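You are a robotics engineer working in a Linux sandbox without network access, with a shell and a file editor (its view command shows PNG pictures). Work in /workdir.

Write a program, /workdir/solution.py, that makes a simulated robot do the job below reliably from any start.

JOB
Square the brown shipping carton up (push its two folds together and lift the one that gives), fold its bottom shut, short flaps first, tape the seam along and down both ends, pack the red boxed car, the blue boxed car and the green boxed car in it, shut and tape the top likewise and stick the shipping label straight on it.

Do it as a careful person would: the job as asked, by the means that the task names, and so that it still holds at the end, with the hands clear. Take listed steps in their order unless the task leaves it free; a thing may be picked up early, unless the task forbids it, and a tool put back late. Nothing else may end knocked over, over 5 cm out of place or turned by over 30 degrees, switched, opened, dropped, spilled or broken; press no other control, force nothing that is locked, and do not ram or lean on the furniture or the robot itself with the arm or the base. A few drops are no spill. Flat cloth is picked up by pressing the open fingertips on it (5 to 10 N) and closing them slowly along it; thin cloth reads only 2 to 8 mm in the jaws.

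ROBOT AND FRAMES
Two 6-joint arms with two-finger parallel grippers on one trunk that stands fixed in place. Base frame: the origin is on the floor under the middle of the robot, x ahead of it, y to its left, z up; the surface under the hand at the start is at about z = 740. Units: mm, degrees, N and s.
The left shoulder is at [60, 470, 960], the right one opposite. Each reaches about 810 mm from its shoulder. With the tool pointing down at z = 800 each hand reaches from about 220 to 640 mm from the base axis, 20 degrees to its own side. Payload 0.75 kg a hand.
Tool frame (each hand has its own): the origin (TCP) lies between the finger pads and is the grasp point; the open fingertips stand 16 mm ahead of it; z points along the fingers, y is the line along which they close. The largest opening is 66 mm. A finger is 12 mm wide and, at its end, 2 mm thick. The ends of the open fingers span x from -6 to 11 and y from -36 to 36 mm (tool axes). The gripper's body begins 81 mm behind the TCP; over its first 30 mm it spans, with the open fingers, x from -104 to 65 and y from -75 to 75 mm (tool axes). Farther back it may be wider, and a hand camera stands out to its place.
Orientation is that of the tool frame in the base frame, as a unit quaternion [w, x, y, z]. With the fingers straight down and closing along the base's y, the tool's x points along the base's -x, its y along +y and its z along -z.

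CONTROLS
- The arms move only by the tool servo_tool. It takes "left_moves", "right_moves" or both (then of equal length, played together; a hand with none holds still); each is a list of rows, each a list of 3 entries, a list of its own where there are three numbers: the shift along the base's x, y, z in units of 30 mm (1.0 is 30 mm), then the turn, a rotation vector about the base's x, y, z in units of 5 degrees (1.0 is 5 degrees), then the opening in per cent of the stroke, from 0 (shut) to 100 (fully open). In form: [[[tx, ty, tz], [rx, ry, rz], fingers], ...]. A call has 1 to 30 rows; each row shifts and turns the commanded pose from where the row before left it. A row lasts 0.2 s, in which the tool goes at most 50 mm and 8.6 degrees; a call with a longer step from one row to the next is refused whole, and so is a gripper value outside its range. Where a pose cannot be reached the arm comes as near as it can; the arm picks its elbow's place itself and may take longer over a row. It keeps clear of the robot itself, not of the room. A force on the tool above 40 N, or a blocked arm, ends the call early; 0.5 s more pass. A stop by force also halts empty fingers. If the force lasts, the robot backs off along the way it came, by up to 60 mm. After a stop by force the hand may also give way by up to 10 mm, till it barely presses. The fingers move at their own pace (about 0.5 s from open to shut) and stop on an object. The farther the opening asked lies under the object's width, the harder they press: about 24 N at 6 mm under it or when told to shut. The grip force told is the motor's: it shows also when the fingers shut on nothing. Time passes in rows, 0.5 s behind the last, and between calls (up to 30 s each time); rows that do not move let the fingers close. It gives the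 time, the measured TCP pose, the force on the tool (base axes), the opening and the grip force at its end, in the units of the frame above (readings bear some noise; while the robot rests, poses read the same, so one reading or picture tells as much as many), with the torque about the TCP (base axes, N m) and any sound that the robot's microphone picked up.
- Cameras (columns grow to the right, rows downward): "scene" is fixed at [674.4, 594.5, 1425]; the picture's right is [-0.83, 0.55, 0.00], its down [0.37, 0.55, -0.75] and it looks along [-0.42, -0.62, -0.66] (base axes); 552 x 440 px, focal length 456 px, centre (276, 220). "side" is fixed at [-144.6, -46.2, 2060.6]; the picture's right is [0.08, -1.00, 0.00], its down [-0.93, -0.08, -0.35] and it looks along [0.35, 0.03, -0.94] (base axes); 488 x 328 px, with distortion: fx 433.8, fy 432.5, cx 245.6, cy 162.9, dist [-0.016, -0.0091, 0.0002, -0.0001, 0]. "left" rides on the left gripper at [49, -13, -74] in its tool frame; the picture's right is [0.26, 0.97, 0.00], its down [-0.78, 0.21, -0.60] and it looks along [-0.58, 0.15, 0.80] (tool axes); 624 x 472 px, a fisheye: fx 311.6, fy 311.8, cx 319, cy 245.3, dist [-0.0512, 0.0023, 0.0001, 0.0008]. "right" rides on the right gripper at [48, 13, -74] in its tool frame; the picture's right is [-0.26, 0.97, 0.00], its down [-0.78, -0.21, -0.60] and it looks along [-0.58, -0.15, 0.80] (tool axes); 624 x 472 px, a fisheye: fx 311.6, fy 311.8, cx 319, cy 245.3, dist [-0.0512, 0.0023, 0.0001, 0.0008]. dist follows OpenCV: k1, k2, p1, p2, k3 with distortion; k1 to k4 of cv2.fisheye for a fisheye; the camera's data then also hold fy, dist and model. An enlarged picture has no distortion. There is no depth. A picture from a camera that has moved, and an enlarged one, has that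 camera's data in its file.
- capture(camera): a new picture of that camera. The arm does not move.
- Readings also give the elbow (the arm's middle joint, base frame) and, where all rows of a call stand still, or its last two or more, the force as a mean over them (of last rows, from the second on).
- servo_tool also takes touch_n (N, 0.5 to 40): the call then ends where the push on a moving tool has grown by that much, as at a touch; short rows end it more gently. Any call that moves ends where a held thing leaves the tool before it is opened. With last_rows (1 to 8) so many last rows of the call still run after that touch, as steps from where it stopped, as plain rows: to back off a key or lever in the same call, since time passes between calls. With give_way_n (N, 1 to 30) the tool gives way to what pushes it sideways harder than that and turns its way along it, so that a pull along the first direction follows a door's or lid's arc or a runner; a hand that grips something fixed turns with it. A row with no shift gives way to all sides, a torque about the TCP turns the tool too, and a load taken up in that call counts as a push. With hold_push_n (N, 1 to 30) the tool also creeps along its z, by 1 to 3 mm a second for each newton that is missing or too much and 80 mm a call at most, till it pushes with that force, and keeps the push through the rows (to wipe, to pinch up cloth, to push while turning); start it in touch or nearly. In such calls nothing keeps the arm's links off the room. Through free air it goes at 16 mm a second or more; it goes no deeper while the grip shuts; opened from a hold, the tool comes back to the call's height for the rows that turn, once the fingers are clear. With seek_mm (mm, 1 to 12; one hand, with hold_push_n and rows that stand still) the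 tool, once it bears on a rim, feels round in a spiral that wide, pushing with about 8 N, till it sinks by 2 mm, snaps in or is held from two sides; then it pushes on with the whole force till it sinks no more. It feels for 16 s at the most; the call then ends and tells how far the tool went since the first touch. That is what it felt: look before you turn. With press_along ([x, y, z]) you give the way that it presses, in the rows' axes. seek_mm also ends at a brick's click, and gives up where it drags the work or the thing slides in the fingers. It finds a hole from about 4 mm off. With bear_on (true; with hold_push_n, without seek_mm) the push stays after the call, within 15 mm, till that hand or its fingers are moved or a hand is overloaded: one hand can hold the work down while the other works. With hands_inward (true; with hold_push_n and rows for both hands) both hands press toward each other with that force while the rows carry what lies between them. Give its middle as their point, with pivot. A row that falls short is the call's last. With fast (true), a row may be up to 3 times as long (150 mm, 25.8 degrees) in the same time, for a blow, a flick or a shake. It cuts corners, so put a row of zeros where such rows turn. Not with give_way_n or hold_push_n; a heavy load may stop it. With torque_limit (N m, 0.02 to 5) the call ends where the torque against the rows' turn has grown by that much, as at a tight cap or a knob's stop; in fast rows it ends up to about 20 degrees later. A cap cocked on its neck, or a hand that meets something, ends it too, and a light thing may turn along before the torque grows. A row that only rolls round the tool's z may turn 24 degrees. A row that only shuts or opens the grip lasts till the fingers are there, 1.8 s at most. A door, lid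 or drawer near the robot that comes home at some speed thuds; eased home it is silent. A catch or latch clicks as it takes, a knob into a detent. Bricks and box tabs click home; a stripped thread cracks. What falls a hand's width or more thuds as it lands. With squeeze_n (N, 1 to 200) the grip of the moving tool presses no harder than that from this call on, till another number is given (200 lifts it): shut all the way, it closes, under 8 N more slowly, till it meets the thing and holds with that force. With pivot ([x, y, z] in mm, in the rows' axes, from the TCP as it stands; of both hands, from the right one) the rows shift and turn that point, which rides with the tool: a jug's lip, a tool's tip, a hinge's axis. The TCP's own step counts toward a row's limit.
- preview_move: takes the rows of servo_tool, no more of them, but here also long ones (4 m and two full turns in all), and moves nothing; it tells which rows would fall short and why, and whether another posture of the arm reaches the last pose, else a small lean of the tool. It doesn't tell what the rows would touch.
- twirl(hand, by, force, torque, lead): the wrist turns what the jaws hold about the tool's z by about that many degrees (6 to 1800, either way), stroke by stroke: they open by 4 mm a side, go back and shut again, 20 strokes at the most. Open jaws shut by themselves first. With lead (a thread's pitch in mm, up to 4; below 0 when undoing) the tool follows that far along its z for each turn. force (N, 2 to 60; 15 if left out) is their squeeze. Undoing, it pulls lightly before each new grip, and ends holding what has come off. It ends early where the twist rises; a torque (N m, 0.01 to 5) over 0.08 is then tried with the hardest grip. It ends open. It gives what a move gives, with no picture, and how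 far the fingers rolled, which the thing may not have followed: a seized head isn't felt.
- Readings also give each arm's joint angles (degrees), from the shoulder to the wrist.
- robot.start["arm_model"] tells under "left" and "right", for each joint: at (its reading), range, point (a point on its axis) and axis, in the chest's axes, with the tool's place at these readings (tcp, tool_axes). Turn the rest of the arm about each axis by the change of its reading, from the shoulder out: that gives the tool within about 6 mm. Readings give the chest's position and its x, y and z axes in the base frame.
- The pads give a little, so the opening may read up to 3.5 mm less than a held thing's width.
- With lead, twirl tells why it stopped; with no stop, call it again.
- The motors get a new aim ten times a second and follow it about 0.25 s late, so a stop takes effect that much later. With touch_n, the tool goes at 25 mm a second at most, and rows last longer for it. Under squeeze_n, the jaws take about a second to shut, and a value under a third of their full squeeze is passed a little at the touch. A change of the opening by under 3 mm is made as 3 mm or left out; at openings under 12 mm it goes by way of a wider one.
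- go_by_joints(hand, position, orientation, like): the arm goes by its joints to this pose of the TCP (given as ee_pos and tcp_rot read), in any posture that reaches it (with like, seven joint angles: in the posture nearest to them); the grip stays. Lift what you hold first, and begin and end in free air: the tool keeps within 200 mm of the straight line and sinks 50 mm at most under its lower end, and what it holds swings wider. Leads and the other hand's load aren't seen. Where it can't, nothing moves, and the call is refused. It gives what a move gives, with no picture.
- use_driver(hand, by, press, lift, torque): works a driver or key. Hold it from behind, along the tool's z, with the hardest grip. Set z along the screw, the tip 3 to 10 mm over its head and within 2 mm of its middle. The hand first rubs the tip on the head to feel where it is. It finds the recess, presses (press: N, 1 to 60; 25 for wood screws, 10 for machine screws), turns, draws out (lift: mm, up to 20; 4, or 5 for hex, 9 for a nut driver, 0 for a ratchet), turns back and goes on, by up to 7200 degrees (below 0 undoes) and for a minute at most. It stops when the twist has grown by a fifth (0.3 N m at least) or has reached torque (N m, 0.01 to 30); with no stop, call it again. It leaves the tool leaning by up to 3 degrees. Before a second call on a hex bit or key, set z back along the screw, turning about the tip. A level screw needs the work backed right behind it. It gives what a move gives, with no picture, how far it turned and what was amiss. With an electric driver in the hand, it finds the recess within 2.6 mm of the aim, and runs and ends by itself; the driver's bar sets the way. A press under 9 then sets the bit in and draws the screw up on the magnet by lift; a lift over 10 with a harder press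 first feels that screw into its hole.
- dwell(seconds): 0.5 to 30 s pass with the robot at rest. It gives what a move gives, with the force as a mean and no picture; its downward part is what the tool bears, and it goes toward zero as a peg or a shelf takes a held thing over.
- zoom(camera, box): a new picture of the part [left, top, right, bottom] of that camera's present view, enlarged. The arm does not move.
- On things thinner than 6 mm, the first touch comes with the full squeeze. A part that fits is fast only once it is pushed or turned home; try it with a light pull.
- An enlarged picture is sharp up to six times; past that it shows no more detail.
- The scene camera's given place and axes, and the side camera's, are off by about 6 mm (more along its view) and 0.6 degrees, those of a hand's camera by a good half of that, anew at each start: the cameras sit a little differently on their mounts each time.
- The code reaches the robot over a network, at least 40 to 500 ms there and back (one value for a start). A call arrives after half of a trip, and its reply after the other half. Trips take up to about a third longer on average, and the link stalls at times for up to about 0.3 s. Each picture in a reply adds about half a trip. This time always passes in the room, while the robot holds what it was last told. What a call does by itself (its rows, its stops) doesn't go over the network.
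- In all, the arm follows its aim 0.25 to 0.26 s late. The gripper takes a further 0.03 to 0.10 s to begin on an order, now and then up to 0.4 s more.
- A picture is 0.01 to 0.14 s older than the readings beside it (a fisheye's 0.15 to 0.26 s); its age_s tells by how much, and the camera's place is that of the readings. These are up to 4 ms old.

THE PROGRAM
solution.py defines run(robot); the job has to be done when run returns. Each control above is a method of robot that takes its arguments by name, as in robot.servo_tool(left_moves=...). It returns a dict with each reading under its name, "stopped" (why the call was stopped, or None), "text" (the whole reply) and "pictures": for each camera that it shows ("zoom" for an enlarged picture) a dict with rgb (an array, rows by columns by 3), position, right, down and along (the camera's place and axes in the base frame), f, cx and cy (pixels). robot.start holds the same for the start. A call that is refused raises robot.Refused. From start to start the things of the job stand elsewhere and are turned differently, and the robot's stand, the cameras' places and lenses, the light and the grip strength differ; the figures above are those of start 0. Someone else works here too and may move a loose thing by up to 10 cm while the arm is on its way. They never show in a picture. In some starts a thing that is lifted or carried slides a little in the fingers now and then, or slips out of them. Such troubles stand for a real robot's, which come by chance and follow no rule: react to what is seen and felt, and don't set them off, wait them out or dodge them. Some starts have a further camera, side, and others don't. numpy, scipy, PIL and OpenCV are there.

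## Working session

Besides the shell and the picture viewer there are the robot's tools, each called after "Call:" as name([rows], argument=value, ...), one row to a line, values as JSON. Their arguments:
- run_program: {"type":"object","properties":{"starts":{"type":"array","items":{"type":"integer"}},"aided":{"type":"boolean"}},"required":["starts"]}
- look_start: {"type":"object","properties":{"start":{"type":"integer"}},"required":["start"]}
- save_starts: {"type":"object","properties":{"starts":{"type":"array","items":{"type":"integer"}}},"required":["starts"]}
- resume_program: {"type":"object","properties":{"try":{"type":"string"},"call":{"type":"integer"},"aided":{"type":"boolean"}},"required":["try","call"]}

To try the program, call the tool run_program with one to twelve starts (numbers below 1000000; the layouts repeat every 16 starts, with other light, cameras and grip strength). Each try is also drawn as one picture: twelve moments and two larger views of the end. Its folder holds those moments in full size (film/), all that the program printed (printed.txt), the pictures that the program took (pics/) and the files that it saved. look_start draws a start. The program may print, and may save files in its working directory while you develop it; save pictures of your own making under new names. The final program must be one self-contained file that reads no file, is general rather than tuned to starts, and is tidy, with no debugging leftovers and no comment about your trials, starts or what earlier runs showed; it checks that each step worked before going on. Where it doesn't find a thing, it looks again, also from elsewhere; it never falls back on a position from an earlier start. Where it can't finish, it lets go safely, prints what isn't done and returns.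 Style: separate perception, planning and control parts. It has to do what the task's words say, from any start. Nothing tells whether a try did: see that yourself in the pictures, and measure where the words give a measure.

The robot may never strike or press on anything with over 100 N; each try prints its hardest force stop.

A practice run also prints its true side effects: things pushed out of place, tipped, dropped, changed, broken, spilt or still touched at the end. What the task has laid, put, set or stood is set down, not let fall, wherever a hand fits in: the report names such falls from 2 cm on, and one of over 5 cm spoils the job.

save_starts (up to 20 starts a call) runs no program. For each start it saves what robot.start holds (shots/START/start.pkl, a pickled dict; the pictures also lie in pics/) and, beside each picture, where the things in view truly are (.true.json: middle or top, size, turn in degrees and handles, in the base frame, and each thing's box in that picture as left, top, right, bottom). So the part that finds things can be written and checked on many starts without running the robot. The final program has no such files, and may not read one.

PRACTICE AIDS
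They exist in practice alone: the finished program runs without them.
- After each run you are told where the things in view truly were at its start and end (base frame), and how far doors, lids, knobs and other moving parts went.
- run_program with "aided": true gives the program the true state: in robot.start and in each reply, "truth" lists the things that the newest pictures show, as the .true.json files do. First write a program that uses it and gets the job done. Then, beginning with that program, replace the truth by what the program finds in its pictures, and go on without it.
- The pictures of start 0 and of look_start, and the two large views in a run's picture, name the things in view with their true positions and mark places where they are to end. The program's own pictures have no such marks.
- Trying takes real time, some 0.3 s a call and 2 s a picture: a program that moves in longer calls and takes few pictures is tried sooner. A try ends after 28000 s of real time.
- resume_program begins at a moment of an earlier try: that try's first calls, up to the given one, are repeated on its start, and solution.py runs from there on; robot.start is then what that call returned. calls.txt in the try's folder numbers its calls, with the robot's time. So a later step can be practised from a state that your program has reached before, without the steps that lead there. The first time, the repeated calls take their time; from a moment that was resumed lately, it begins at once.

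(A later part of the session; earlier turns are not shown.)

```bash
cd /workdir; cat src/b_cam.py src/c_perc.py src/f_space.py src/g_post.py src/p_job.py
```

```text
# ---------------------------------------------------------------- camera model

class View:
    """A picture with the model of the camera that took it."""

    def __init__(self, picture):
        self.rgb = np.ascontiguousarray(picture["rgb"])
        R = np.column_stack([picture["right"], picture["down"], picture["along"]])
        self.pose = Pose(picture["position"], Rotation.from_matrix(R).as_matrix())
        self.f = vec(picture["f"], picture.get("fy", picture["f"]))
        self.c = vec(picture["cx"], picture["cy"])
        self.fisheye = picture.get("model") == "fisheye"
        self.dist = np.array(picture.get("dist", np.zeros(5)), float)
        self.size = vec(self.rgb.shape[1], self.rgb.shape[0])

    def _fisheye_radius(self, angle):
        k, a2 = self.dist, angle * angle
        return angle * (1 + a2 * (k[0] + a2 * (k[1] + a2 * (k[2] + a2 * k[3]))))

    def _radial_gain(self, r2):
        return 1 + r2 * (self.dist[0] + r2 * self.dist[1])

    def pixels(self, points, pose=None):
        """Where points of the base frame show, as array indices (column, row)."""
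        q = (pose or self.pose).local(points)
        if self.fisheye:
            r = np.maximum(np.hypot(q[..., 0], q[..., 1]), 1e-9)
            xy = q[..., :2] * (self._fisheye_radius(np.arctan2(r, q[..., 2])) / r)[..., None]
        else:
            xy = q[..., :2] / np.maximum(q[..., 2:], 1e-3)
            xy = xy * self._radial_gain(np.minimum((xy ** 2).sum(-1, keepdims=True), 2.0))
        return xy * self.f + self.c - 0.5

    def rays(self, pixels, pose=None):
        """Unit directions, in the base frame, along which pixels look."""
        xy = (np.asarray(pixels, float) + 0.5 - self.c) / self.f
        if self.fisheye:
            r = np.maximum(np.linalg.norm(xy, axis=-1, keepdims=True), 1e-9)
            angle = r.copy()
            for _ in range(8):
                angle = angle + r - self._fisheye_radius(angle)
            d = np.concatenate([xy / r * np.sin(angle), np.cos(angle)], -1)
        else:
            ideal = xy
            for _ in range(5):
                ideal = xy / self._radial_gain((ideal ** 2).sum(-1, keepdims=True))
            d = np.concatenate([ideal, np.ones_like(xy[..., :1])], -1)
            d /= np.linalg.norm(d, axis=-1, keepdims=True)
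        return d @ (pose or self.pose).R.T

    def on_plane(self, pixels, height):
        d = self.rays(pixels)
        return self.pose.p + d * ((height - self.pose.p[2]) / d[..., 2:])

    def inside(self, pixels, margin=2):
        return np.all((pixels >= margin) & (pixels <= self.size - 1 - margin), axis=-1)


def hand_camera(side):
    """A hand camera's nominal pose in its tool's frame."""
    s = SIDE[side]
    R = np.column_stack([(-0.26 * s, 0.97, 0), (-0.78, -0.21 * s, -0.6), (-0.58, -0.15 * s, 0.8)])
    return Pose((48.5, 13 * s, -74), Rotation.from_matrix(R).as_matrix())


# ---------------------------------------------------------------- perception: colours and edges

TABLE = 740.0
LONG, SHORT, TALL = 200.0, 145.0, 106.0
LONG_FLAP, SHORT_FLAP, CARD = 73.0, 70.0, 3.0


def sample(image, pixels):
    """Bilinear look-up of an array of pixels."""
    grid = np.asarray(pixels, np.float32)
    flat = grid if grid.ndim == 3 else grid.reshape(1, -1, 2)
    out = cv2.remap(image, flat[..., 0], flat[..., 1], cv2.INTER_LINEAR, borderMode=cv2.BORDER_REPLICATE)
    return out.reshape(grid.shape[:-1] + image.shape[2:])


def colours(view):
    """Brightness, warmth (red over blue) and redness (red over green) of each pixel."""
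    if not hasattr(view, "light"):
        rgb = cv2.GaussianBlur(view.rgb.astype(np.float32), (0, 0), 0.7)
        total = rgb.sum(-1) + 30
        view.light = rgb.mean(-1)
        view.warmth = (rgb[..., 0] - rgb[..., 2]) / total
        view.redness = (rgb[..., 0] - rgb[..., 1]) / total
    return view.light, view.warmth, view.redness


def card_mask(view):
    light, warmth, redness = colours(view)
    return (warmth > 0.105) & (redness > 0.04) & (redness < 0.8 * warmth) & (light > 30)


def plan_view(view, image, frame, xs, ys):
    """An image resampled onto the x-y plane of a frame (rows along x), and where the camera sees it."""
    X, Y = np.meshgrid(xs, ys, indexing="ij")
    points = frame.at(np.stack([X, Y, 0 * X], -1))
    pixels = view.pixels(points)
    seen = view.inside(pixels) & (view.pose.local(points)[..., 2] > 0)
    return sample(image, pixels), seen


def edge_normals(view, pose, points, tangents, outward):
    """Pixels of edge points and the outward normals of the edges in the picture."""
    pixels = view.pixels(points, pose)
    along = view.pixels(points + tangents, pose) - pixels
    normals = np.stack([along[:, 1], -along[:, 0]], -1)
    normals /= np.maximum(np.linalg.norm(normals, axis=1, keepdims=True), 1e-9)
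    sign = ((view.pixels(points + outward, pose) - pixels) * normals).sum(1)
    return pixels, normals * np.where(sign < 0, -1, 1)[:, None]


def find_card_edges(view, pixels, normals, reach):
    """Where card ends against a light ground, searched along the normals."""
    light, warmth, _ = colours(view)
    steps = np.arange(-reach - 4, reach + 4.01, 0.5)
    probes = pixels[:, None] + normals[:, None] * steps[None, :, None]
    warm, bright = sample(warmth, probes), sample(light, probes)
    fall = (warm[:, 4:-12] - warm[:, 12:-4]) * (bright[:, 16:] > 0.7 * bright[:, :-16])
    rows, best = np.arange(len(pixels)), fall.argmax(1)
    window = warm[rows[:, None], best[:, None] + np.arange(17)]
    level = (window[:, :8].max(1) + window[:, -1]) / 2
    above = window - level[:, None]
    crossing = (above[:, :-1] >= 0) & (above[:, 1:] < 0)
    k = np.where(crossing, np.abs(np.arange(16) - 7.5), 99).argmin(1)
    share = above[rows, k] / np.maximum(above[rows, k] - above[rows, k + 1], 1e-6)
    found = pixels + normals * (steps[best + k] + 0.5 * share)[:, None]
    good = (crossing.any(1) & (fall[rows, best] > 0.04) & (best > 0) & (best < fall.shape[1] - 1)
            & (window[:, :8].max(1) > 0.09) & view.inside(found, 6))
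    return found, good


# ---------------------------------------------------------------- perception: the flat carton

def flat_outline():
    """Upper and lower rim points, tangents and normals of the flat carton, in its own frame."""
    left, right, lift = -LONG / 2, LONG / 2 + SHORT, 5.0
    long_v, short_v = TALL / 2 + LONG_FLAP + 0.4, TALL / 2 + SHORT_FLAP + 0.2
    edges = [((left - 0.4, -48), (left - 0.4, 48), (-1, 0)), ((right + 0.3, -48), (right + 0.3, 48), (1, 0))]
    for s in (-1, 1):
        edges += [((left + 3.1, 58 * s), (left + 3.1, 118 * s), (-1, 0)),
                  ((right - 3.3, 58 * s), (right - 3.3, 118 * s), (1, 0)),
                  ((left + 8, long_v * s), (right - 7, long_v * s), (0, s))]
    rims, tangents, normals = [], [], []
    for a, b, normal in edges:
        a, b = vec(*a), vec(*b)
        for u, v in np.linspace(a, b, int(np.linalg.norm(b - a) / 6) + 1):
            on_end = normal[0] == 0
            upper_v = np.sign(v) * short_v if on_end and u < left + SHORT else v
            lower_v = np.sign(v) * short_v if on_end and u > LONG / 2 else v
            rims.append([(u, upper_v, 9.5 + 3.3 * min(1, (u - left) / SHORT)),
                         (u, lower_v, 0.3 + lift * max(0, (u - LONG / 2) / SHORT))])
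            tangents.append(np.append(unit(b - a), 0))
            normals.append((*normal, 0))
    return np.array(rims), np.array(tangents), np.array(normals, float)


FLAT_OUTLINE = flat_outline()


def spot_flat_carton(views):
    """Rough frame of the flat carton (x across the folds, to the right) and how well it fits, 0 to 1."""
    cell = 5.0
    xs, ys = np.arange(50, 850, cell), np.arange(-500, 500, cell)
    votes = np.zeros((len(xs), len(ys)), np.float32)
    for view in views:
        card = card_mask(view)
        ballot = np.where(card, 1.0, np.where(colours(view)[0] > 100, -1.0, 0.0)).astype(np.float32)
        plan, seen = plan_view(view, ballot, Pose((0, 0, TABLE + 9)), xs, ys)
        votes += plan * seen
    votes = np.clip(votes, -1, 1)
    X, Y = np.meshgrid(*[np.arange(-50, 51) * cell] * 2, indexing="ij")
    best = None
    for yaw in np.arange(-180, 0, 2.0):
        u = np.abs(X * heading(yaw)[0] + Y * heading(yaw)[1]) - (LONG + SHORT) / 2
        v = np.abs(X * heading(yaw + 90)[0] + Y * heading(yaw + 90)[1]) - TALL / 2 - LONG_FLAP
        beyond = np.maximum(u, v)
        kernel = np.where(beyond < 0, 1.0, np.where(beyond < 25, -1.0, 0.0)).astype(np.float32)
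        score = cv2.filter2D(votes, -1, kernel / np.abs(kernel).sum(), borderType=cv2.BORDER_CONSTANT)
        i, j = np.unravel_index(score.argmax(), score.shape)
        if best is None or score[i, j] > best[0]:
            best = (float(score[i, j]), vec(xs[i], ys[j], TABLE) - heading(yaw) * SHORT / 2, yaw)
    return Pose(best[1], rot_z(best[2])), best[0]


def moved_camera(pose, values):
    return Pose(pose.p + values[:3], from_rotvec(values[3:]) @ pose.R)


def sight_flat_carton(view, frame, doubt):
    """The camera's pose in the flat carton's frame, with a weight matrix; None if the outline won't fit."""
    rims, tangents, outward = FLAT_OUTLINE
    camera = frame.inv() @ view.pose
    values = np.zeros(6)
    for reach in [r for r in (45, 25, 12) if r <= 2 * doubt] + [6, 4, 4]:
        pose, scale = moved_camera(camera, values), max(0.5, reach / 6.5)
        pixels, normals = edge_normals(view, pose, rims[:, 0], tangents, outward)
        lower = view.pixels(rims[:, 1], pose)
        outer = ((lower - pixels) * normals).sum(1) > 0
        found, good = find_card_edges(view, np.where(outer[:, None], lower, pixels), normals, reach)
        if good.sum() < 50:
            return None
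        points = np.where(outer[:, None], rims[:, 1], rims[:, 0])[good]

        def misfit(x):
            across = ((view.pixels(points, moved_camera(camera, x)) - found[good]) * normals[good]).sum(1)
            return np.append(across, x / vec(30, 30, 30, 10, 10, 10) * scale)

        fit = least_squares(misfit, values, loss="cauchy", f_scale=scale, max_nfev=25)
        values = fit.x
    close = np.abs(fit.fun[:-6]) < 1.0
    sides = {tuple(n) for n in outward[good][close] if (outward[good][close] == n).all(1).sum() >= 8}
    if close.sum() < 60 or close.mean() < 0.7 or len(sides) < 3:
        return None
    weight = np.linalg.cholesky(fit.jac[:-6].T @ fit.jac[:-6] + 1e-6 * np.eye(6)).T / 3
    return moved_camera(camera, values), weight


def sighting_misfit(sighting, frame, camera):
    seen, weight = sighting
    camera = frame.inv() @ camera
    return weight @ np.append(camera.p - seen.p, to_rotvec(camera.R @ seen.R.T))


def calibrate_arms(shots, frame, errors):
    """Both arms' errors and the carton's frame that explain the sightings; also each one's misfit.

    A shot is (side, joint readings, camera in the tool's frame, sighting)."""
    spread = np.tile(ArmErrors.SPREAD, 2)

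    def unpack(x):
        values = (x[3:] * spread).reshape(2, -1)
        return (frame @ nudge(vec(x[0], x[1], 0, 0, 0, x[2])),
                {side: ArmErrors(side, v) for side, v in zip(SIDES, values)})

    def misfit(x):
        carton, arms = unpack(x)
        return np.concatenate([x[3:], x[:3] / 100] + [
            sighting_misfit(sighting, carton, arms[side].tool(joints) @ mount @ arms[side].mount)
            for side, joints, mount, sighting in shots])

    start = np.concatenate([np.zeros(3)] + [errors[side].values / ArmErrors.SPREAD for side in SIDES])
    fit = least_squares(misfit, start, max_nfev=6)
    fit = least_squares(misfit, fit.x, loss="soft_l1", f_scale=2.0, max_nfev=8)
    return (*unpack(fit.x), np.linalg.norm(fit.fun[len(start):].reshape(-1, 6), axis=1))


def calibrate_fixed_camera(view, frame, sighting):
    """The rigid correction that puts a fixed camera where it sees the carton from."""
    def misfit(x):
        return np.append(sighting_misfit(sighting, frame, moved_camera(view.pose, x)),
                         x / vec(6, 6, 6, .6, .6, .6))

    return moved_camera(view.pose, least_squares(misfit, np.zeros(6)).x) @ view.pose.inv()


# ---------------------------------------------------------------- planning: room and routes

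class Box:
    """A block about the origin of a frame."""

    def __init__(self, frame, size):
        self.frame, self.half = frame, np.asarray(size, float) / 2

    @classmethod
    def between(cls, frame, low, high):
        return cls(frame @ Pose(np.add(low, high) / 2), np.subtract(high, low))

    def balls(self, spacing=22.0):
        """Balls (x, y, z, radius) that fill the block."""
        radius = min(self.half.min(), spacing * 0.7)
        axes = [np.linspace(-h, h, int(np.ceil(2 * h / spacing)) + 1) for h in self.half - radius]
        points = self.frame.at(np.stack(np.meshgrid(*axes), -1).reshape(-1, 3))
        return np.column_stack([points, np.full(len(points), radius)])


FIXTURES = {"table": Box.between(Pose(), (150, -1500, 600), (1500, 1500, TABLE)),
            "robot": Box.between(Pose(), (-400, -700, 700), (172, 700, 846))}


def hand_balls(side, opening):
    """Balls (x, y, z, radius) that make up a hand, in its tool's frame."""
    finger = [(0, 1.2, 15.5, 1.5), (7, 1.2, 15.5, 1.5), (-1, 3, 8, 3.3), (7, 3, 8, 3.3), (-4, 6, -3, 6), (7, 6, -3, 6),
              (-7, 10, -17, 9), (7, 10, -17, 9), (-10, 15, -34, 12), (9, 15, -34, 12), (-15, 18, -56, 13),
              (16, 18, -56, 13)]
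    balls = [(x, s * (opening / 2 + y), z, r) for x, y, z, r in finger for s in (-1, 1)]
    balls += [(x, y, -86, 18) for x in (-15, 8) for y in np.linspace(-60, 60, 7)]
    balls += [(-52, 0, -110, 20), (-72, 0, -100, 24), (-84, 0, -108, 24), (28, 10 * SIDE[side], -84, 10),
              (48.5, 13 * SIDE[side], -74, 14)]
    return np.array(balls + [(0, 0, z, 35) for z in (-120, -147, -174, -198)], float)


def placed(pose, balls):
    return np.column_stack([pose.at(balls[:, :3]), balls[:, 3]])


def arm_balls(side, joints, errors, hand):
    """Balls that make up an arm with its hand, in the base frame."""
    elbow, wrist, tool = arm_chain(side, joints + errors.zeros)
    links = np.concatenate([np.linspace(wrist, elbow, 9)[1:], np.linspace(elbow, shoulder(side), 6)[1:3]])
    return np.concatenate([placed(tool, hand), np.column_stack([links, np.full(len(links), 36.0)])])


class Room:
    """What one arm has to keep clear of: blocks, and the balls of the other arm."""

    def __init__(self, side, errors, hand, boxes, balls=None):
        self.side, self.errors, self.hand, self.balls = side, errors, hand, balls
        self.names = list(boxes)
        self.axes = np.array([box.frame.R for box in boxes.values()])
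        self.middles = np.array([box.frame.p for box in boxes.values()])[:, None]
        self.halves = np.array([box.half for box in boxes.values()])[:, None]

    def gaps(self, joints):
        """The least distance to each block and, last, to the other arm."""
        own = arm_balls(self.side, joints, self.errors, self.hand)
        beyond = np.abs((own[:, :3] - self.middles) @ self.axes) - self.halves
        outside = np.sqrt((np.maximum(beyond, 0) ** 2).sum(-1)) + np.minimum(beyond.max(-1), 0)
        other = np.inf
        if self.balls is not None:
            other = (cdist(own[:, :3], self.balls[:, :3]) - own[:, 3:] - self.balls[:, 3]).min()
        return np.append((outside - own[:, 3]).min(1), other)

    def follow(self, poses, joints):
        """The postures along a row of tool poses; None where a joint's end or the straight wrist is met."""
        postures = []
        for pose in poses:
            following = self.errors.joints(pose, joints)
            if (following is None or joint_margin(following) < 3 or following[2] < 22 or abs(following[4]) < WRIST_BENT
                    or np.abs(following - joints).max() > 45):
                return None
            postures.append(following)
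            joints = following
        return postures

    def route(self, start, goal, margin=28.0):
        """Postures that lead from start to goal, as far from all things as margin or the two ends; else None."""
        ends = [(q, self.gaps(q)) for q in (start, goal)]
        reach = vec(9, 9, 7, 4, 4.5, 2.5)

        def free(q):
            needed = np.min([np.maximum(gaps - 1.5, -8) + 0.2 * max(0, np.linalg.norm((q - end) * reach) - 25)
                             for end, gaps in ends], axis=0)
            return q[2] > 21 and (self.gaps(q) >= np.minimum(margin, needed)).all()

        def joined(a, b):
            count = int(np.linalg.norm((b - a) * reach) / 20) + 2
            shares = np.linspace(0, 1, count)[1:]
            return all(free(a + share * (b - a)) for share in np.append(shares[count // 2::4], shares))

        def raised(q, height):
            return self.errors.joints(self.errors.tool(q).shifted(0, 0, height), q)

        for height in (0, 60, 140):
            path = [start] + [raised(q, height) for q in (start, goal) if height] + [goal]
            if all(q is not None and joint_margin(q) > 2 for q in path[1:-1]) and all(map(joined, path, path[1:])):
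                return self.shortened(path, joined)
        return self.shortened(self.searched(start, goal, joined, reach), joined)

    def searched(self, start, goal, joined, reach):
        """Grow a tree of postures from either end till they meet."""
        chance = np.random.default_rng(1)
        low = np.maximum(np.minimum(start, goal) - vec(35, 45, 45, 60, 50, 50), JOINT_LOW + vec(3, 3, 22, 3, 3, 3))
        high = np.minimum(np.maximum(start, goal) + vec(20, 15, 30, 60, 50, 50), JOINT_HIGH - vec(3, 3, 30, 3, 3, 3))
        trees = [[[start]], [[goal]]]

        def nearest(tree, q):
            return tree[int(np.linalg.norm((np.array([branch[-1] for branch in tree]) - q) * reach, axis=1).argmin())]

        for attempt in range(2500):
            grown, other = trees[attempt % 2], trees[1 - attempt % 2]
            toward = chance.uniform(low, high)
            branch = nearest(grown, toward)
            step = toward - branch[-1]
            q = branch[-1] + step * min(1, chance.uniform(40, 260) / np.linalg.norm(step * reach))
            if joined(branch[-1], q):
                grown.append(branch + [q])
                meeting = nearest(other, q)
                if joined(q, meeting[-1]):
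                    return (grown[-1] + meeting[::-1])[::-1 if attempt % 2 else 1]
        return None

    @staticmethod
    def shortened(path, joined):
        if path is None:
            return None
        at, kept = 0, []
        while at < len(path) - 1:
            at = next((k for k in range(len(path) - 1, at + 1, -1) if joined(path[at], path[k])), at + 1)
            kept.append(path[at])
        return kept


# ---------------------------------------------------------------- planning: postures

DOWN = rot_y(180)
HAND_CORNERS = np.array([(x, y, z) for x in (-104, 65) for y in (-75, 75) for z in (-81, -140)]
                        + [(0, y, 16) for y in (-36, 36)], float)


def rest_joints(side):
    """A posture out of the way, high over the arm's own side."""
    pose = Pose((300, -430 * SIDE[side], 1040), rot_z(15 * SIDE[side]) @ DOWN)
    return arm_solutions(side, pose)[0]


def camera_at(side, eye, target, down):
    """The tool pose that has the hand's camera look from eye at target, the fingers showing toward down."""
    along = unit(target - eye)
    right = unit(np.cross(down, along))
    return Pose(eye, np.column_stack([right, np.cross(along, right), along])) @ hand_camera(side).inv()


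def survey_postures(side, carton, count):
    """Postures, as unlike as may be, from which a hand's camera sees the whole flat carton."""
    middle = carton.at(SHORT / 2, 0, 10)
    found = []
    for bearing in range(0, 360, 30):
        for elevation, distance in ((85, 290), (62, 290), (42, 330), (65, 380)):
            eye = middle + distance * turn(heading(bearing - 90), elevation) @ heading(bearing)
            for roll in range(0, 360, 30):
                pose = camera_at(side, eye, middle, heading(roll) + 0.01 * EZ)
                pose = pose.turned(pose.y, -12, about=eye)
                corners = pose.at(HAND_CORNERS)
                if corners[:, 2].min() < TABLE + 140 or carton.local(corners)[:, 1].max() > 170:
                    continue
                found += [q for q in arm_solutions(side, pose)
                          if joint_margin(q) > 12 and abs(q[3]) < 80 and abs(q[4]) > 15 and q[2] > 40]
    found = np.array(found)
    scaled = found * vec(2, 1.5, 1, 1, 1, 0.5)
    chosen = [int(np.abs(found[:, 3:] - vec(0, 70, 0)).sum(1).argmin())]
    while len(chosen) < count:
        chosen.append(int(np.linalg.norm(scaled[:, None] - scaled[chosen], axis=2).min(1).argmax()))
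    tour = chosen[:1]
    while len(tour) < count:
        tour.append(min(set(chosen) - set(tour), key=lambda k: np.abs(found[k] - found[tour[-1]]).max()))
    return found[tour]


# ---------------------------------------------------------------- the job

def survey(rig):
    """Find the flat carton and use it to calibrate both arms and the fixed cameras."""
    views = [View(picture) for picture in rig.robot.start["pictures"].values()]
    for side in SIDES:
        rig.swing(side, rest_joints(side))
    carton, _ = spot_flat_carton(views + [rig.look(name) for name in rig.fixed])
    errors, shots = {side: ArmErrors(side) for side in SIDES}, []
    for side in SIDES:
        arm, known = rig.arms[side], 0
        for joints in survey_postures(side, carton, 9):
            rig.travel(side, joints, rest=2)
            view = rig.look(side)
            sighting = sight_flat_carton(view, carton, 45 if known < 3 else 25)
            log(side, joints, arm.joints - joints, sighting is not None)
            if sighting:
                exact = nearest_joints(side, arm.reading, arm.joints)
                shots.append((side, exact, view.mount, sighting))
                known += 1
                if known <= 3:
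                    carton, errors, _ = calibrate_arms(shots, carton, errors)
                    arm.recalibrate(errors[side])
        rig.travel(side, rest_joints(side))
    carton, errors, misfits = calibrate_arms(shots, carton, errors)
    log(misfits, carton.p, yaw_of(carton.x), [e.values for e in errors.values()])
    for side in SIDES:
        rig.arms[side].recalibrate(errors[side])
    for name in rig.fixed:
        view = rig.look_closer(name, carton.at(SHORT / 2, 0, 0), 260)
        sighting = view and sight_flat_carton(view, carton, 45)
        if sighting:
            rig.corrections[name] = calibrate_fixed_camera(view, carton, sighting)
            log(name, (rig.corrections[name] @ view.pose).gap(view.pose))
    return carton
```

```bash
cd /workdir; cat src/dev.py exp/sq.py exp/e26.py exp/e27.py exp/e32.py exp/e34.py dry.py show.sh mk.sh tl.py lay.py
```

```text
# ---------------------------------------------------------------- dev helpers
import pickle, time, sys
from PIL import Image
np.set_printoptions(precision=1, suppress=True, linewidth=200)
_log=None
def log(*a):
    global _log
    if _log is None: _log=open('log.txt','w')
    print(*a,file=_log,flush=True)
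def save_view(v, name, **extra):
    Image.fromarray(v.rgb).save(name + '.png')
    d=dict(p=v.pose.p,R=v.pose.R,f=v.f,c=v.c,fisheye=v.fisheye,dist=v.dist); d.update(extra)
    pickle.dump(d, open(name + '.pkl', 'wb'))
def load_view(name):
    name=name[:-4] if name.endswith(('.png','.pkl')) else name
    d=pickle.load(open(name+'.pkl','rb'))
    v=View.__new__(View); v.rgb=np.array(Image.open(name+'.png').convert('RGB'))
    v.pose=Pose(d['p'],d['R']); v.f=d['f']; v.c=d['c']; v.fisheye=d['fisheye']; v.dist=d['dist']; v.size=vec(v.rgb.shape[1],v.rgb.shape[0]); v.extra=d
    return v
def short(n): return n.replace('brown shipping ','').replace('carton ','')
class Spy:
    """counts calls, keeps truth"""
    def __init__(s,robot): s._r=robot; s.start=robot.start; s.Refused=robot.Refused; s.n=0; s.truth={}; s.fresh={}; s.take(robot.start)
    def take(s,r):
        if 'truth' in r: s.fresh={short(t['name']):t for t in r['truth']}; s.truth.update(s.fresh)
    def __getattr__(s,k):
        f=getattr(s._r,k)
        def g(**kw):
            r=f(**kw); s.n+=1; s.take(r); return r
        return g
def snap(rig, cam, name, at=None, radius=200):
    v=rig.look(cam) if at is None else rig.look_closer(cam,np.asarray(at,float),radius)
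    save_view(v,name,arms={s:(a.pose.p,a.pose.R,a.joints,a.opening,a.force) for s,a in rig.arms.items()},truth=dict(rig.robot.truth),cam=cam)
    return v
def _enc(v):
    if isinstance(v,Pose): return ('POSE',v.p,v.R)
    if isinstance(v,Box): return ('BOX',v.frame.p,v.frame.R,v.half*2)
    if isinstance(v,ArmErrors): return ('ERR',v.side,v.values)
    if isinstance(v,dict): return {k:_enc(x) for k,x in v.items()}
    if isinstance(v,list): return [_enc(x) for x in v]
    if type(v).__name__ in globals() and hasattr(v,'__dict__') and not isinstance(v,(View,type)): return ('OBJ',type(v).__name__,_enc(v.__dict__))
    return v
def _dec(v):
    if isinstance(v,tuple) and v and isinstance(v[0],str):
        if v[0]=='POSE': return Pose(*v[1:])
        if v[0]=='BOX': return Box(Pose(*v[1:3]),v[3])
        if v[0]=='ERR': return ArmErrors(*v[1:])
        if v[0]=='OBJ': o=object.__new__(globals()[v[1]]); o.__dict__.update(_dec(v[2])); return o
    if isinstance(v,dict): return {k:_dec(x) for k,x in v.items()}
    if isinstance(v,list): return [_dec(x) for x in v]
    return v
class DevRig(Rig):
    """stores its state before each move so that any call can be resumed"""
    def keep(s):
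        n=s.robot.n
        if n==getattr(s,'kept',None): return
        s.kept=n
        with open('states.pkl','ab') as f:
            pickle.dump((n,dict(arms={k:_enc(a.__dict__) for k,a in s.arms.items()},corr=_enc(s.corrections),things=_enc(s.things),truth=s.robot.truth,kw=_enc(s.kw),
              fixed={k:_enc({a:b for a,b in v.__dict__.items() if a in('pose','f','c','fisheye','dist','size')}) for k,v in s.fixed.items()})),f)
    def move(s,*a,**k): s.keep(); return Rig.move(s,*a,**k)
    def go(s,*a,**k): s.keep(); return Rig.go(s,*a,**k)
    def play(s,*a,**k): s.keep(); return Rig.play(s,*a,**k)
def mark(rig,name,**kw):
    rig.kw.update(kw); rig.note(rig.robot.dwell(seconds=0.5)); rig.keep(); log('MARK',name,'call',rig.robot.n,'clock',rig.reply['clock'])
def mkrig(robot,ck=None,call=None):
    robot=Spy(robot)
    if ck is None: rig=DevRig(robot); rig.kw={}; return rig
    robot.start=dict(robot.start); robot.start.setdefault('pictures',{}); rig=DevRig(robot); rig.fixed={}
    if call is None:
        d=pickle.load(open('/workdir/runs/'+ck+'.pkl','rb')); robot.n=d['n']; P=lambda v: Pose(*v) if isinstance(v,tuple) else v
        for s,a in d['arms'].items(): rig.arms[s].__dict__.update({k:(ArmErrors(s,v) if k=='errors' else P(v)) for k,v in a.items()})
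        for k,v in d['fixed'].items(): w=View.__new__(View); w.__dict__={a:P(b) for a,b in v.items()}; rig.fixed[k]=w
        rig.corrections={k:Pose(*v) for k,v in d['corr'].items()}; rig.things={k:Box(Pose(*v[:2]),v[2]) for k,v in d.get('things',{}).items()}; rig.kw=d['kw']
    else:
        with open('/workdir/runs/'+ck+'/states.pkl','rb') as f:
            while True:
                n,d=pickle.load(f)
                if n>=call: break
        robot.n=call
        for s,a in d['arms'].items(): rig.arms[s].__dict__.update(_dec(a))
        for k,v in d['fixed'].items(): w=View.__new__(View); w.__dict__=_dec(v); rig.fixed[k]=w
        rig.corrections=_dec(d['corr']); rig.things=_dec(d['things']); rig.kw=_dec(d['kw'])
    robot.truth={**d['truth'],**robot.truth}; rig.note(robot.start)
    return rig
def st(rig,tag='',stop=None,sides=SIDES):
    s=f'{tag} #{rig.robot.n} '
    for k in sides:
        a=rig.arms[k]; s+=f'|{k[0]} p{a.pose.p} e{a.pose.p-a.aim.p}{to_rotvec(a.pose.R@a.aim.R.T)} F{a.force.round().astype(int)} o{a.opening}'
    snd=[l for l in rig.reply['text'].split('\n') if not l.startswith(('left_','right_','clock','chest','left joints allow','right joints allow','stopped'))]
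    log(' '.join(s.split()), stop or '', snd or '')
def angles(rig,cam='side',kinds=('carton',)):
    rig.robot.capture(camera=cam); T=dict(rig.robot.fresh)
    if 'carton' not in T or not any(k in T for k in ('left wall','right wall')): rig.robot.capture(camera='scene'); T.update(rig.robot.fresh)
    if 'left wall' not in T and 'right wall' in T: T['left wall']=T['right wall']
    s=' '.join(''.join(w[0] for w in k.split())+'=%g'%t['now'] for k,t in sorted(T.items()) if 'now' in t and abs(t['now'])>0.9 and k not in ('back wall','right wall'))
    for k in kinds:
        if k in T: t=T[k]; s+=f" {k}{[int(x) for x in t.get('centre',t.get('top'))]} y{t['yaw']:.0f} t{t.get('tilt','')}"
    log('    ',s)
def tip_pose(point,R,tip=(3,0,17)): return Pose(np.asarray(point,float)-R@vec(*tip),R)
def tthings(rig):
    for k,t in rig.robot.truth.items():
        if 'size' in t and 'centre' in t and k not in('carton','shipping label'): rig.things[k]=Box(Pose(t['centre'],rot_z(t['yaw'])),t['size'])
def tight(rig,side,pose,without=(),opening=None):
    room=rig.room(side,without,opening); out=[]
    for q in rig.arms[side].errors.solutions(pose):
        g=room.gaps(q); n=room.names+['arm']; out.append(f"{q.round().astype(int)} m{joint_margin(q):.0f} "+' '.join(f'{n[k]}:{g[k]:.0f}' for k in np.argsort(g)[:3]))
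    log('tight',side,' | '.join(out))
def film(rig,at,radius=260,cams=('scene',)):
    rig.nf=getattr(rig,'nf',0)+1
    for c in cams: snap(rig,c,f'f{rig.nf:02d}{c}',at if c in rig.fixed else None,radius)

def zoomh(rig,cam,name,box):
    v=rig.place(cam,View(rig.robot.zoom(camera=cam,box=[float(b) for b in box])['pictures']['zoom']))
    save_view(v,name,arms={s:(a.pose.p,a.pose.R,a.joints,a.opening,a.force) for s,a in rig.arms.items()},truth=dict(rig.robot.truth),cam=cam); return v
def tcarton(rig):
    t=rig.robot.truth['carton']; return Pose(t['centre'][:2]+[740],rot_z(t['yaw']))
def tg(rig,cam='side'):
    rig.robot.capture(camera=cam); t=rig.robot.fresh.get('red tape gun')
    if not t: rig.robot.capture(camera='right'); t=rig.robot.fresh.get('red tape gun')
    if t:
        c,h=rig.right.pose.local(t['centre']),rig.right.pose.local(t['handles'][0]); d=c-h
        log('    gun c',c,'h',h,'droop %.1f side %.1f'%(np.degrees(np.arctan2(d[2],d[0])),np.degrees(np.arcsin(d[1]/np.linalg.norm(d)))),[k for k in rig.robot.fresh if 'tape' in k and 'gun' not in k])
ROLLER=vec(138,-36,29)
def gun_balls(H):
    b=[Box.between(Pose(),(-157,-11,14),(-27,11,44)).balls(),Box.between(Pose(),(-5,-15,0),(75,65,58)).balls(30),np.array([(34+40*np.cos(a),25+40*np.sin(a),z,15) for a in np.linspace(0,6.28,12) for z in (14,44)]),np.array([(x,y,z,r) for x,y,r in((138,-36,12.5),(126,-15,10),(103,-5,14)) for z in (10,29,48)])]
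    return placed(H,np.concatenate(b))
def gun_at(point,s,phi):
    x=-(np.cos(np.radians(phi))*s+np.sin(np.radians(phi))*EZ); R=axes_zx(np.cross(EZ,s),x); return Pose(point-R@ROLLER,R)
def true_hold(rig,cam='side'):
    rig.robot.capture(camera=cam); t=rig.robot.truth['red tape gun']
    c,h=rig.right.pose.local(t['centre']),rig.right.pose.local(t['handles'][0]); d=c-h
    R=axes_zx(np.cross(d,-EY),d); R=R@rot_z(-10.25); H=Pose((c+h)/2-R@vec(-47,8.5,29),R); a=rig.right
    a.burden=gun_balls(H); a.load=(0.25,H.at(10,10,25)); a.nose=H.at(ROLLER); return H
def wrench_torques(k,q,F,M):
    e,w,t=arm_chain(k,q); s=SIDE[k]; base=rot_z(s*q[0]); fore=base@rot_y(q[1]+q[2])
    axes=np.array([s*EZ,base[:,1],base[:,1],s*fore[:,2],fore@rot_z(s*q[3])[:,1],s*t.z]); piv=np.array([shoulder(k)]*2+[e,w,w,w])
    return ((np.cross(t.p-piv,F)/1000+M)*axes).sum(1)
JD=[]
def jdata(rig,sides=SIDES,tag=0):
    for k in sides:
        a=rig.arms[k]; qc=nearest_joints(k,a.sent,a.joints); q=nearest_joints(k,a.reading,a.joints)
        JD.append((k,q,qc,wrench_torques(k,q,np.array(rig.reply[k+'_ft_force']),np.array(rig.reply[k+'_moment'])),a.lean.copy(),tag))
    pickle.dump(JD,open('jd.pkl','wb'))
def diag(th): return np.sqrt(200**2+145**2+2*200*145*np.cos(np.radians(th)))
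def undiag(d): return np.degrees(np.arccos(np.clip((d*d-200**2-145**2)/(2*200*145),-1,1)))
tp=vec(9,0,17)
def hands(l,r,lam,fold,lam2=None):
    x=unit(r-l); return {'left':tip_pose(l,axes_zx(turn(fold,-lam)@np.cross(fold,x),x),tp),'right':tip_pose(r,axes_zx(turn(fold,lam if lam2 is None else lam2)@np.cross(fold,x),-x),tp)}
def tips(rig): return [a.pose.at(tp) for a in (rig.left,rig.right)]
def rep(rig,C,tag,s):
    l,r=tips(rig); d=np.linalg.norm(r-l); x=unit(r-l)
    log(tag,f'#{rig.robot.n} d={d:.1f} ({undiag(d):.0f}) eL{C.R.T@(l-rig.left.aim.at(tp))} eR{C.R.T@(r-rig.right.aim.at(tp))} felt {x@rig.left.felt():.1f} {-x@rig.right.felt():.1f} gaps',[int(rig.room(k).gaps(rig.arms[k].posture).min()) for k in SIDES],s or ''); angles(rig)
def tbox(rig):
    """true frame of the standing carton: origin at the centre, x toward the right wall, z up"""
    rig.robot.capture(camera='side'); T=dict(rig.robot.fresh); rig.robot.capture(camera='scene'); T={**T,**rig.robot.fresh}
    t=T['carton']; x=heading(t['yaw']); c=vec(*t['centre']); th=next((T[k]['now'] for k in('left wall','right wall') if k in T),None)
    if th is None: th=180-T['back wall']['now'] if 'back wall' in T else 90
    n=np.cross(EZ,x); up=c[2]>0 and rig.kw.get('upright',False); sg=-1 if up else 1
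    return Pose(c+sg*n*(1.9+72.5*np.sin(np.radians(th)))+x*72.5*np.cos(np.radians(th)),rot_z(t['yaw']))
def short_tip(B,e,al,r):
    a=np.radians(al); return B.at(e*(101.9-r*np.sin(a)+1.9*np.cos(a)),0,49.5+r*np.cos(a)+1.9*np.sin(a))
def long_tip(B,e,al,r,x=0):
    a=np.radians(al); return B.at(x,e*(74.4-r*np.sin(a)+1.9*np.cos(a)),53.3+r*np.cos(a)+1.9*np.sin(a))
def run(robot):
    rig=mkrig(robot,'033_start1/ck_table'); C=Pose(*rig.kw['C']); u,v=C.x,C.y; zl,zr=rig.kw['zl'],rig.kw['zr']; rig.kw['C']=C
    for a in rig.arms.values(): a.nose=tp
    s=rig.move(hands(C.at(-106,-10,zl),C.at(251,-10,zr+2.6),20,v),pushes={'left':0*EZ,'right':0*EZ},rest=1); rig.settle('left','right',within=0.6)
    l0,r0=C.at(-100,-10,zl-.5),C.at(245,-10,zr+2.6)
    s=rig.move(hands(l0+2*u,r0-2*u,20,v),speed=15,rest=1)
    s=rig.move(hands(l0,r0,20,v),pushes={'left':11*u-1*EZ,'right':-11*u},rest=1)
    for th,f,lam in ((8,15,20),(16,14.5,20),(25,12,20),(35,8,22)):
        r=l0+200*u+turn(v,-th)@u*145; x=unit(r-l0)
        s=rig.move(hands(l0,r,lam,v,lam-th*.4),pushes={'left':f*x-1*EZ,'right':-f*x+.5*EZ},speed=30,rest=1); rep(rig,C,f'th{th} f{f}',s)
        if s: return
    for th,f,z,lam in ((45,6,60,20),(60,4.5,110,28),(75,4,150,38),(90,3.5,180,45)):
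        m=C.at(60,-10,z); d=diag(th)
        s=rig.move(hands(m-u*d/2,m+u*d/2,lam,v),pushes={'left':f*u+.5*EZ,'right':-f*u+.5*EZ},speed=50,rest=1); rep(rig,C,f'th{th} f{f}',s)
        if s: return
    film(rig,C.at(70,0,160),cams=('left','right','scene'))
    mark(rig,'90',f=f)
def run(robot):
    rig=mkrig(robot,'040_start1',84); C=rig.kw['C']; u,v=C.x,C.y; f=3.5
    def hold(th,z,lam,psi,f,speed=60,x=u):
        m=vec(440,20,740+z); d=diag(th); w=np.cross(EZ,x)
        return rig.move(hands(m-x*d/2,m+x*d/2,lam,turn(x,psi)@w),pushes={'left':f*x+.5*EZ,'right':-f*x+.5*EZ},speed=speed,spin=25,rest=1)
    for th,z,lam,psi,f in ((95,230,55,-15,3.5),(95,230,70,-40,3.5),(95,230,82,-65,3.5),(95,220,90,-90,3.5),(105,200,90,-90,3.2),(110,160,90,-90,3.0)):
        s=hold(th,z,lam,psi,f); rep(rig,C,f'th{th} f{f} psi{psi}',s); log('   ',rig.left.posture,rig.right.posture)
        if s: return
    film(rig,C.at(70,0,160),cams=('left','right','scene'))
    s=hold(110,134,90,-90,3,30); rep(rig,C,'down',s); mark(rig,'down')
    for th,f in ((105,1.5),(100,0),(90,0),(75,0),(55,0)):
        s=hold(th,134,90,-90,f,30); rep(rig,C,f'th{th} f{f}',s)
    film(rig,C.at(70,0,160),cams=('left','right','scene'))
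    mark(rig,'free')
def run(robot):
    rig=mkrig(robot,'041_start1',95); C=rig.kw['C']; u,v=C.x,C.y
    def hold(th,z,f,speed=60,x=heading(-78)):
        m=vec(425,20,740+z); d=diag(th); w=np.cross(EZ,x)
        return rig.move(hands(m-x*d/2,m+x*d/2,90,-EZ),pushes={'left':f*x+.5*EZ,'right':-f*x+.5*EZ},speed=speed,spin=25,rest=1)
    for th,z,f in ((105,190,3.2),(124,180,3.2),(135,175,3.2),(115,165,2),(102,152,1),(92,150,0),(40,150,0)):
        s=hold(th,z,f); rep(rig,C,f'th{th} f{f}',s)
        if s: return
    B=tbox(rig); log(B.p,yaw_of(B.x)); rig.things['carton']=Box(B,(215,160,253))
    E={'left':-1,'right':1}; tq=vec(3.2,0,17)
    P=lambda al,r,lam: {k:tip_pose(short_tip(B,e,al,r),axes_zx(turn(B.y,e*lam)@-EZ,EZ-e*B.x),tq).advanced(-5.8*abs(np.sin(np.radians(90-al-lam)))) for k,e in E.items()}
    N=lambda al,f: {k:f*(-e*B.x*np.cos(np.radians(al))-EZ*np.sin(np.radians(al))) for k,e in E.items()}
    for k in SIDES:
        rig.arms[k].nose=tq; tight(rig,k,P(-15,55,80)[k]); rig.go(k,P(-15,55,80)[k],grip=50)
    rig.settle(*SIDES); mark(rig,'short',B=B); angles(rig)
    def rp(tag,s): log(tag,rig.robot.n,[(B.R.T@(a.pose.p-a.aim.p)).round() for a in rig.arms.values()],[(B.R.T@a.felt()).round() for a in rig.arms.values()],int(rig.room('left',('carton',)).gaps(rig.left.posture)[-1]),s or ''); angles(rig)
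    for al,r,lam,f in ((0,55,80,0),(8,55,76,5),(20,55,66,5),(40,55,48,5),(65,53,30,5),(90,50,20,5)):
        s=rig.move(P(al,r,lam),pushes=N(al,f),speed=40,rest=1); rp(f'a{al}',s)
        if s: return
    film(rig,B.p,220,cams=('left','scene')); mark(rig,'90')
    rig.move({k:[P(60,53,30)[k],P(20,55,40)[k]] for k in E},pushes=N(0,0),speed=60,rest=2); rp('rel',s)
    s=rig.move({k:[P(60,42,30)[k],P(90,38,33)[k],P(110,33,33)[k],P(130,30,33)[k]] for k in E},pushes=N(110,8),speed=40,rest=2); rp('a130',s)
    film(rig,B.p,220,cams=('left','scene'))
    rig.move({k:[P(90,38,33)[k],P(60,42,33)[k],P(20,45,40)[k]] for k in E},pushes=N(0,0),speed=60,rest=2); rp('rel',s)
    mark(rig,'end'); angles(rig)
def run(robot):
    rig=mkrig(robot,'048_start1',142); rig.right.trim*=0; rig.move({k:a.aim.advanced(-70) for k,a in rig.arms.items()})
    def rp(tag,s): log(tag,rig.robot.n,[(B.R.T@(a.pose.p-a.aim.p)).round() for a in rig.arms.values()],[(B.R.T@a.felt()).round() for a in rig.arms.values()],int(rig.room('left',('carton',)).gaps(rig.left.posture)[-1]),s or ''); angles(rig)
    B=tbox(rig); E={'left':-1,'right':1}; F={'left':-1,'right':1}; rig.things['carton']=Box(B,(215,160,253)); tq=vec(-2.5,0,17)
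    P=lambda al,r: {k:tip_pose(long_tip(B,F[k],al,r,e*3)+F[k]*2*B.y,axes_zx(turn(B.y,e*42)@-EZ,EZ-e*B.x),tq) for k,e in E.items()}
    N=lambda al,f: {k:f*(-e*B.y*np.cos(np.radians(al))-EZ*np.sin(np.radians(al))) for k,e in F.items()}
    for k in SIDES: rig.arms[k].nose=tq; tight(rig,k,P(-28,62)[k],opening=0); rig.go(k,P(-28,62)[k],grip=0,rest=2)
    rig.settle(*SIDES); mark(rig,'long',B=B)
    for al,f in ((-12,0),(-5,5),(5,7),(15,8),(30,8),(50,7),(70,7),(88,7)):
        s=rig.move(P(al,55),pushes=N(max(al,20),f),speed=40,rest=1); rp(f'a{al}',s)
        if al in(15,88): film(rig,B.p,220,cams=('left','right','scene'))
        if s: break
"""kinematic dry run of solution.py's run() from a stored state: catches crashes and unreachable poses"""
import sys,os,pickle,numpy as np,traceback
os.makedirs('/tmp/dry',exist_ok=True); src=open('/workdir/solution.py').read(); os.chdir('/tmp/dry')
if os.path.exists('states.pkl'): os.remove('states.pkl')
G={}; exec(src,G); Pose=G['Pose']
class Mock:
    class Refused(Exception): pass
    def __init__(s): s.t=0; s.rig=None
    def reply(s):
        r={'stopped':None,'text':'','clock':round(s.t,1)}
        for k,a in s.rig.arms.items():
            T=G['arm_chain'](k,a.posture)[2]
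            r.update({k+'_ee_pos':T.p,k+'_tcp_rot':G['to_quat'](T.R),k+'_joint angles':np.insert(a.posture,2,0),k+'_ft_force':[0,0,0],k+'_moment':[0,0,0],k+'_opening':a.grip,k+'_finger_force':0})
        return r
    def servo_tool(s,**k):
        s.t+=.7+.2*len(k.get('left_moves',k.get('right_moves')))
        for n,a in s.rig.arms.items():
            q=a.posture; m=min(G['joint_margin'](q),q[2]-20,abs(q[4])-6); room=s.rig.room(n,('carton',)); g=room.gaps(q)
            if n+'_moves' in k and (m<2 or g.min()<3): print('  WARN t=%.0f'%s.t,n,q.round(),(room.names+['arm'])[g.argmin()],round(g.min()))
        return s.reply()
    def dwell(s,**k): return s.reply()
    def go_by_joints(s,hand,like,**k): s.rig.arms[hand].posture=np.delete(like,2); return s.reply()
    def capture(s,**k): return {'truth':list(s.rig.robot.truth.values())}
m=Mock()
real=G['mkrig']
def mk(robot,ck=None,call=None):
    z={'stopped':None,'text':'','clock':0,'pictures':{}}
    for k in('left','right'): z.update({k+'_ee_pos':[300,0,1000],k+'_tcp_rot':[0,0,1,0],k+'_joint angles':[0]*7,k+'_ft_force':[0,0,0],k+'_opening':66})
    robot.start=z; rig=real(robot,ck,call); m.rig=rig; rig.note(m.reply()); return rig
G['mkrig']=mk
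for f in('film','snap','zoomh','angles','tg'): G[f]=lambda *a,**k:None
G['log']=(lambda *a:print(*a)) if len(sys.argv)>1 else (lambda *a: print(*a) if str(a[0]).startswith(('tight','plan')) else None)
try: G['run'](m); print('dry ok',round(m.t),'s')
except Exception: print(''.join(traceback.format_exc().splitlines(True)[-7:]))
#!/bin/bash
d=$(ls -d runs/* | tail -1); echo $d; cut -c1-${3:-260} $d/log.txt; grep -A12 Traceback $d/printed.txt | tail -8
rm -f m.png; ls $d/f[0-9]*.png >/dev/null 2>&1 && python3 mont.py m.png ${1:-4} ${2:-480} $d/f[0-9]*.png
exit 0
#!/bin/bash
cat src/[a-z]_*.py src/dev.py "$@" > solution.py && python3 -m py_compile solution.py
import sys,glob,os,json
exec(''.join(open(f).read() for f in sorted(glob.glob('/workdir/src/[a-z]_*.py')))+open('/workdir/src/dev.py').read())
def rectify(v, frame, xr, yr, scale=2):
    xs=np.arange(xr[0],xr[1],1/scale); ys=np.arange(yr[1],yr[0],-1/scale)
    X,Y=np.meshgrid(xs,ys); P=frame.at(np.stack([X,Y,0*X],-1))
    px=v.pixels(P).astype(np.float32)
    return cv2.remap(v.rgb,px[...,0],px[...,1],cv2.INTER_CUBIC)
def grid(ims,cols,out='m.png',w=None):
    if w: ims=[cv2.resize(i,(w,int(i.shape[0]*w/i.shape[1])),interpolation=cv2.INTER_AREA) for i in ims]
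    H=max(i.shape[0] for i in ims);W=max(i.shape[1] for i in ims); rows=(len(ims)+cols-1)//cols
    M=np.zeros((H*rows,W*cols,3),np.uint8)
    for k,i in enumerate(ims): M[(k//cols)*H:(k//cols)*H+i.shape[0],(k%cols)*W:(k%cols)*W+i.shape[1]]=i
    Image.fromarray(M).save(out)
def ruled(v,F,xr,yr,scale,step=10,gamma=1):
    im=rectify(v,F,xr,yr,scale); im=(255*(im/255)**gamma).astype(np.uint8); o=im.copy()
    for x in range(int(np.ceil(xr[0]/step))*step,xr[1],step):
        X=int((x-xr[0])*scale); cv2.line(o,(X,0),(X,9999),(255,0,0) if x==0 else (0,255,255),1)
    for y in range(int(np.ceil(yr[0]/step))*step,yr[1],step):
        Y=int((yr[1]-y)*scale); cv2.line(o,(0,Y),(9999,Y),(255,0,0) if y==0 else (0,255,255),1)
    im=cv2.addWeighted(im,.75,o,.25,0)
    for x in range(int(np.ceil(xr[0]/step/2))*step*2,xr[1],step*2): cv2.putText(im,str(x),(int((x-xr[0])*scale),10),0,.35,(255,255,0))
    for y in range(int(np.ceil(yr[0]/step/2))*step*2,yr[1],step*2): cv2.putText(im,str(y),(0,int((yr[1]-y)*scale)),0,.35,(255,255,0))
    return im
def last(): return sorted(glob.glob('/workdir/runs/*'))[-1]+'/'
from tl import *
def truth(s):
    T={}
    for f in glob.glob(f'shots/{s}/pics/*.true.json'):
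        L=json.load(open(f)); L=L if isinstance(L,list) else L['things']
        for t in L: T[short(t['name'])]=t
    return T
if __name__=='__main__':
    ims=[]
    for s in range(16):
        T=truth(s); st_=pickle.load(open(f'shots/{s}/start.pkl','rb')); v=View(st_['pictures']['side'])
        sc=.4; F=Pose((0,0,740),rot_z(-90)); im=np.ascontiguousarray(rectify(v,F,(-560,560),(100,900),sc))
        px=lambda p:(np.stack([(-p[...,1]+560)*sc,(900-p[...,0])*sc],-1)).astype(np.int32)
        for k,t in T.items():
            if 'size' in t and 'centre' in t and any(w in k for w in('car','gun','feeder','leaflet')) and k!='carton':
                P=Pose(t['centre'],rot_z(t['yaw'])); a,b=t['size'][:2]
                cv2.polylines(im,[px(P.at(np.array([(-a,-b,0),(a,-b,0),(a,b,0),(-a,b,0)])/2))],True,(255,0,255),1)
        t=T.get('carton') or T['inside'];P=Pose(t['centre'],rot_z(t['yaw'])) if 'centre' in t else Pose(t['top'],rot_z(t['yaw']))@Pose((0,47,0))
        cv2.polylines(im,[px(P.at(np.array([(-100,-126,0),(245,-126,0),(245,126,0),(-100,126,0)])))],True,(255,255,0),1)
        for x in (200,400,600): cv2.line(im,tuple(px(vec(x,560)).tolist()),tuple(px(vec(x,-560)).tolist()),(0,200,255),1)
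        for y in (-200,0,200): cv2.line(im,tuple(px(vec(100,y)).tolist()),tuple(px(vec(900,y)).tolist()),(0,200,255),1)
        cv2.putText(im,str(s),(3,15),0,.6,(255,255,0),2); ims.append(im)
    grid(ims,4)
```

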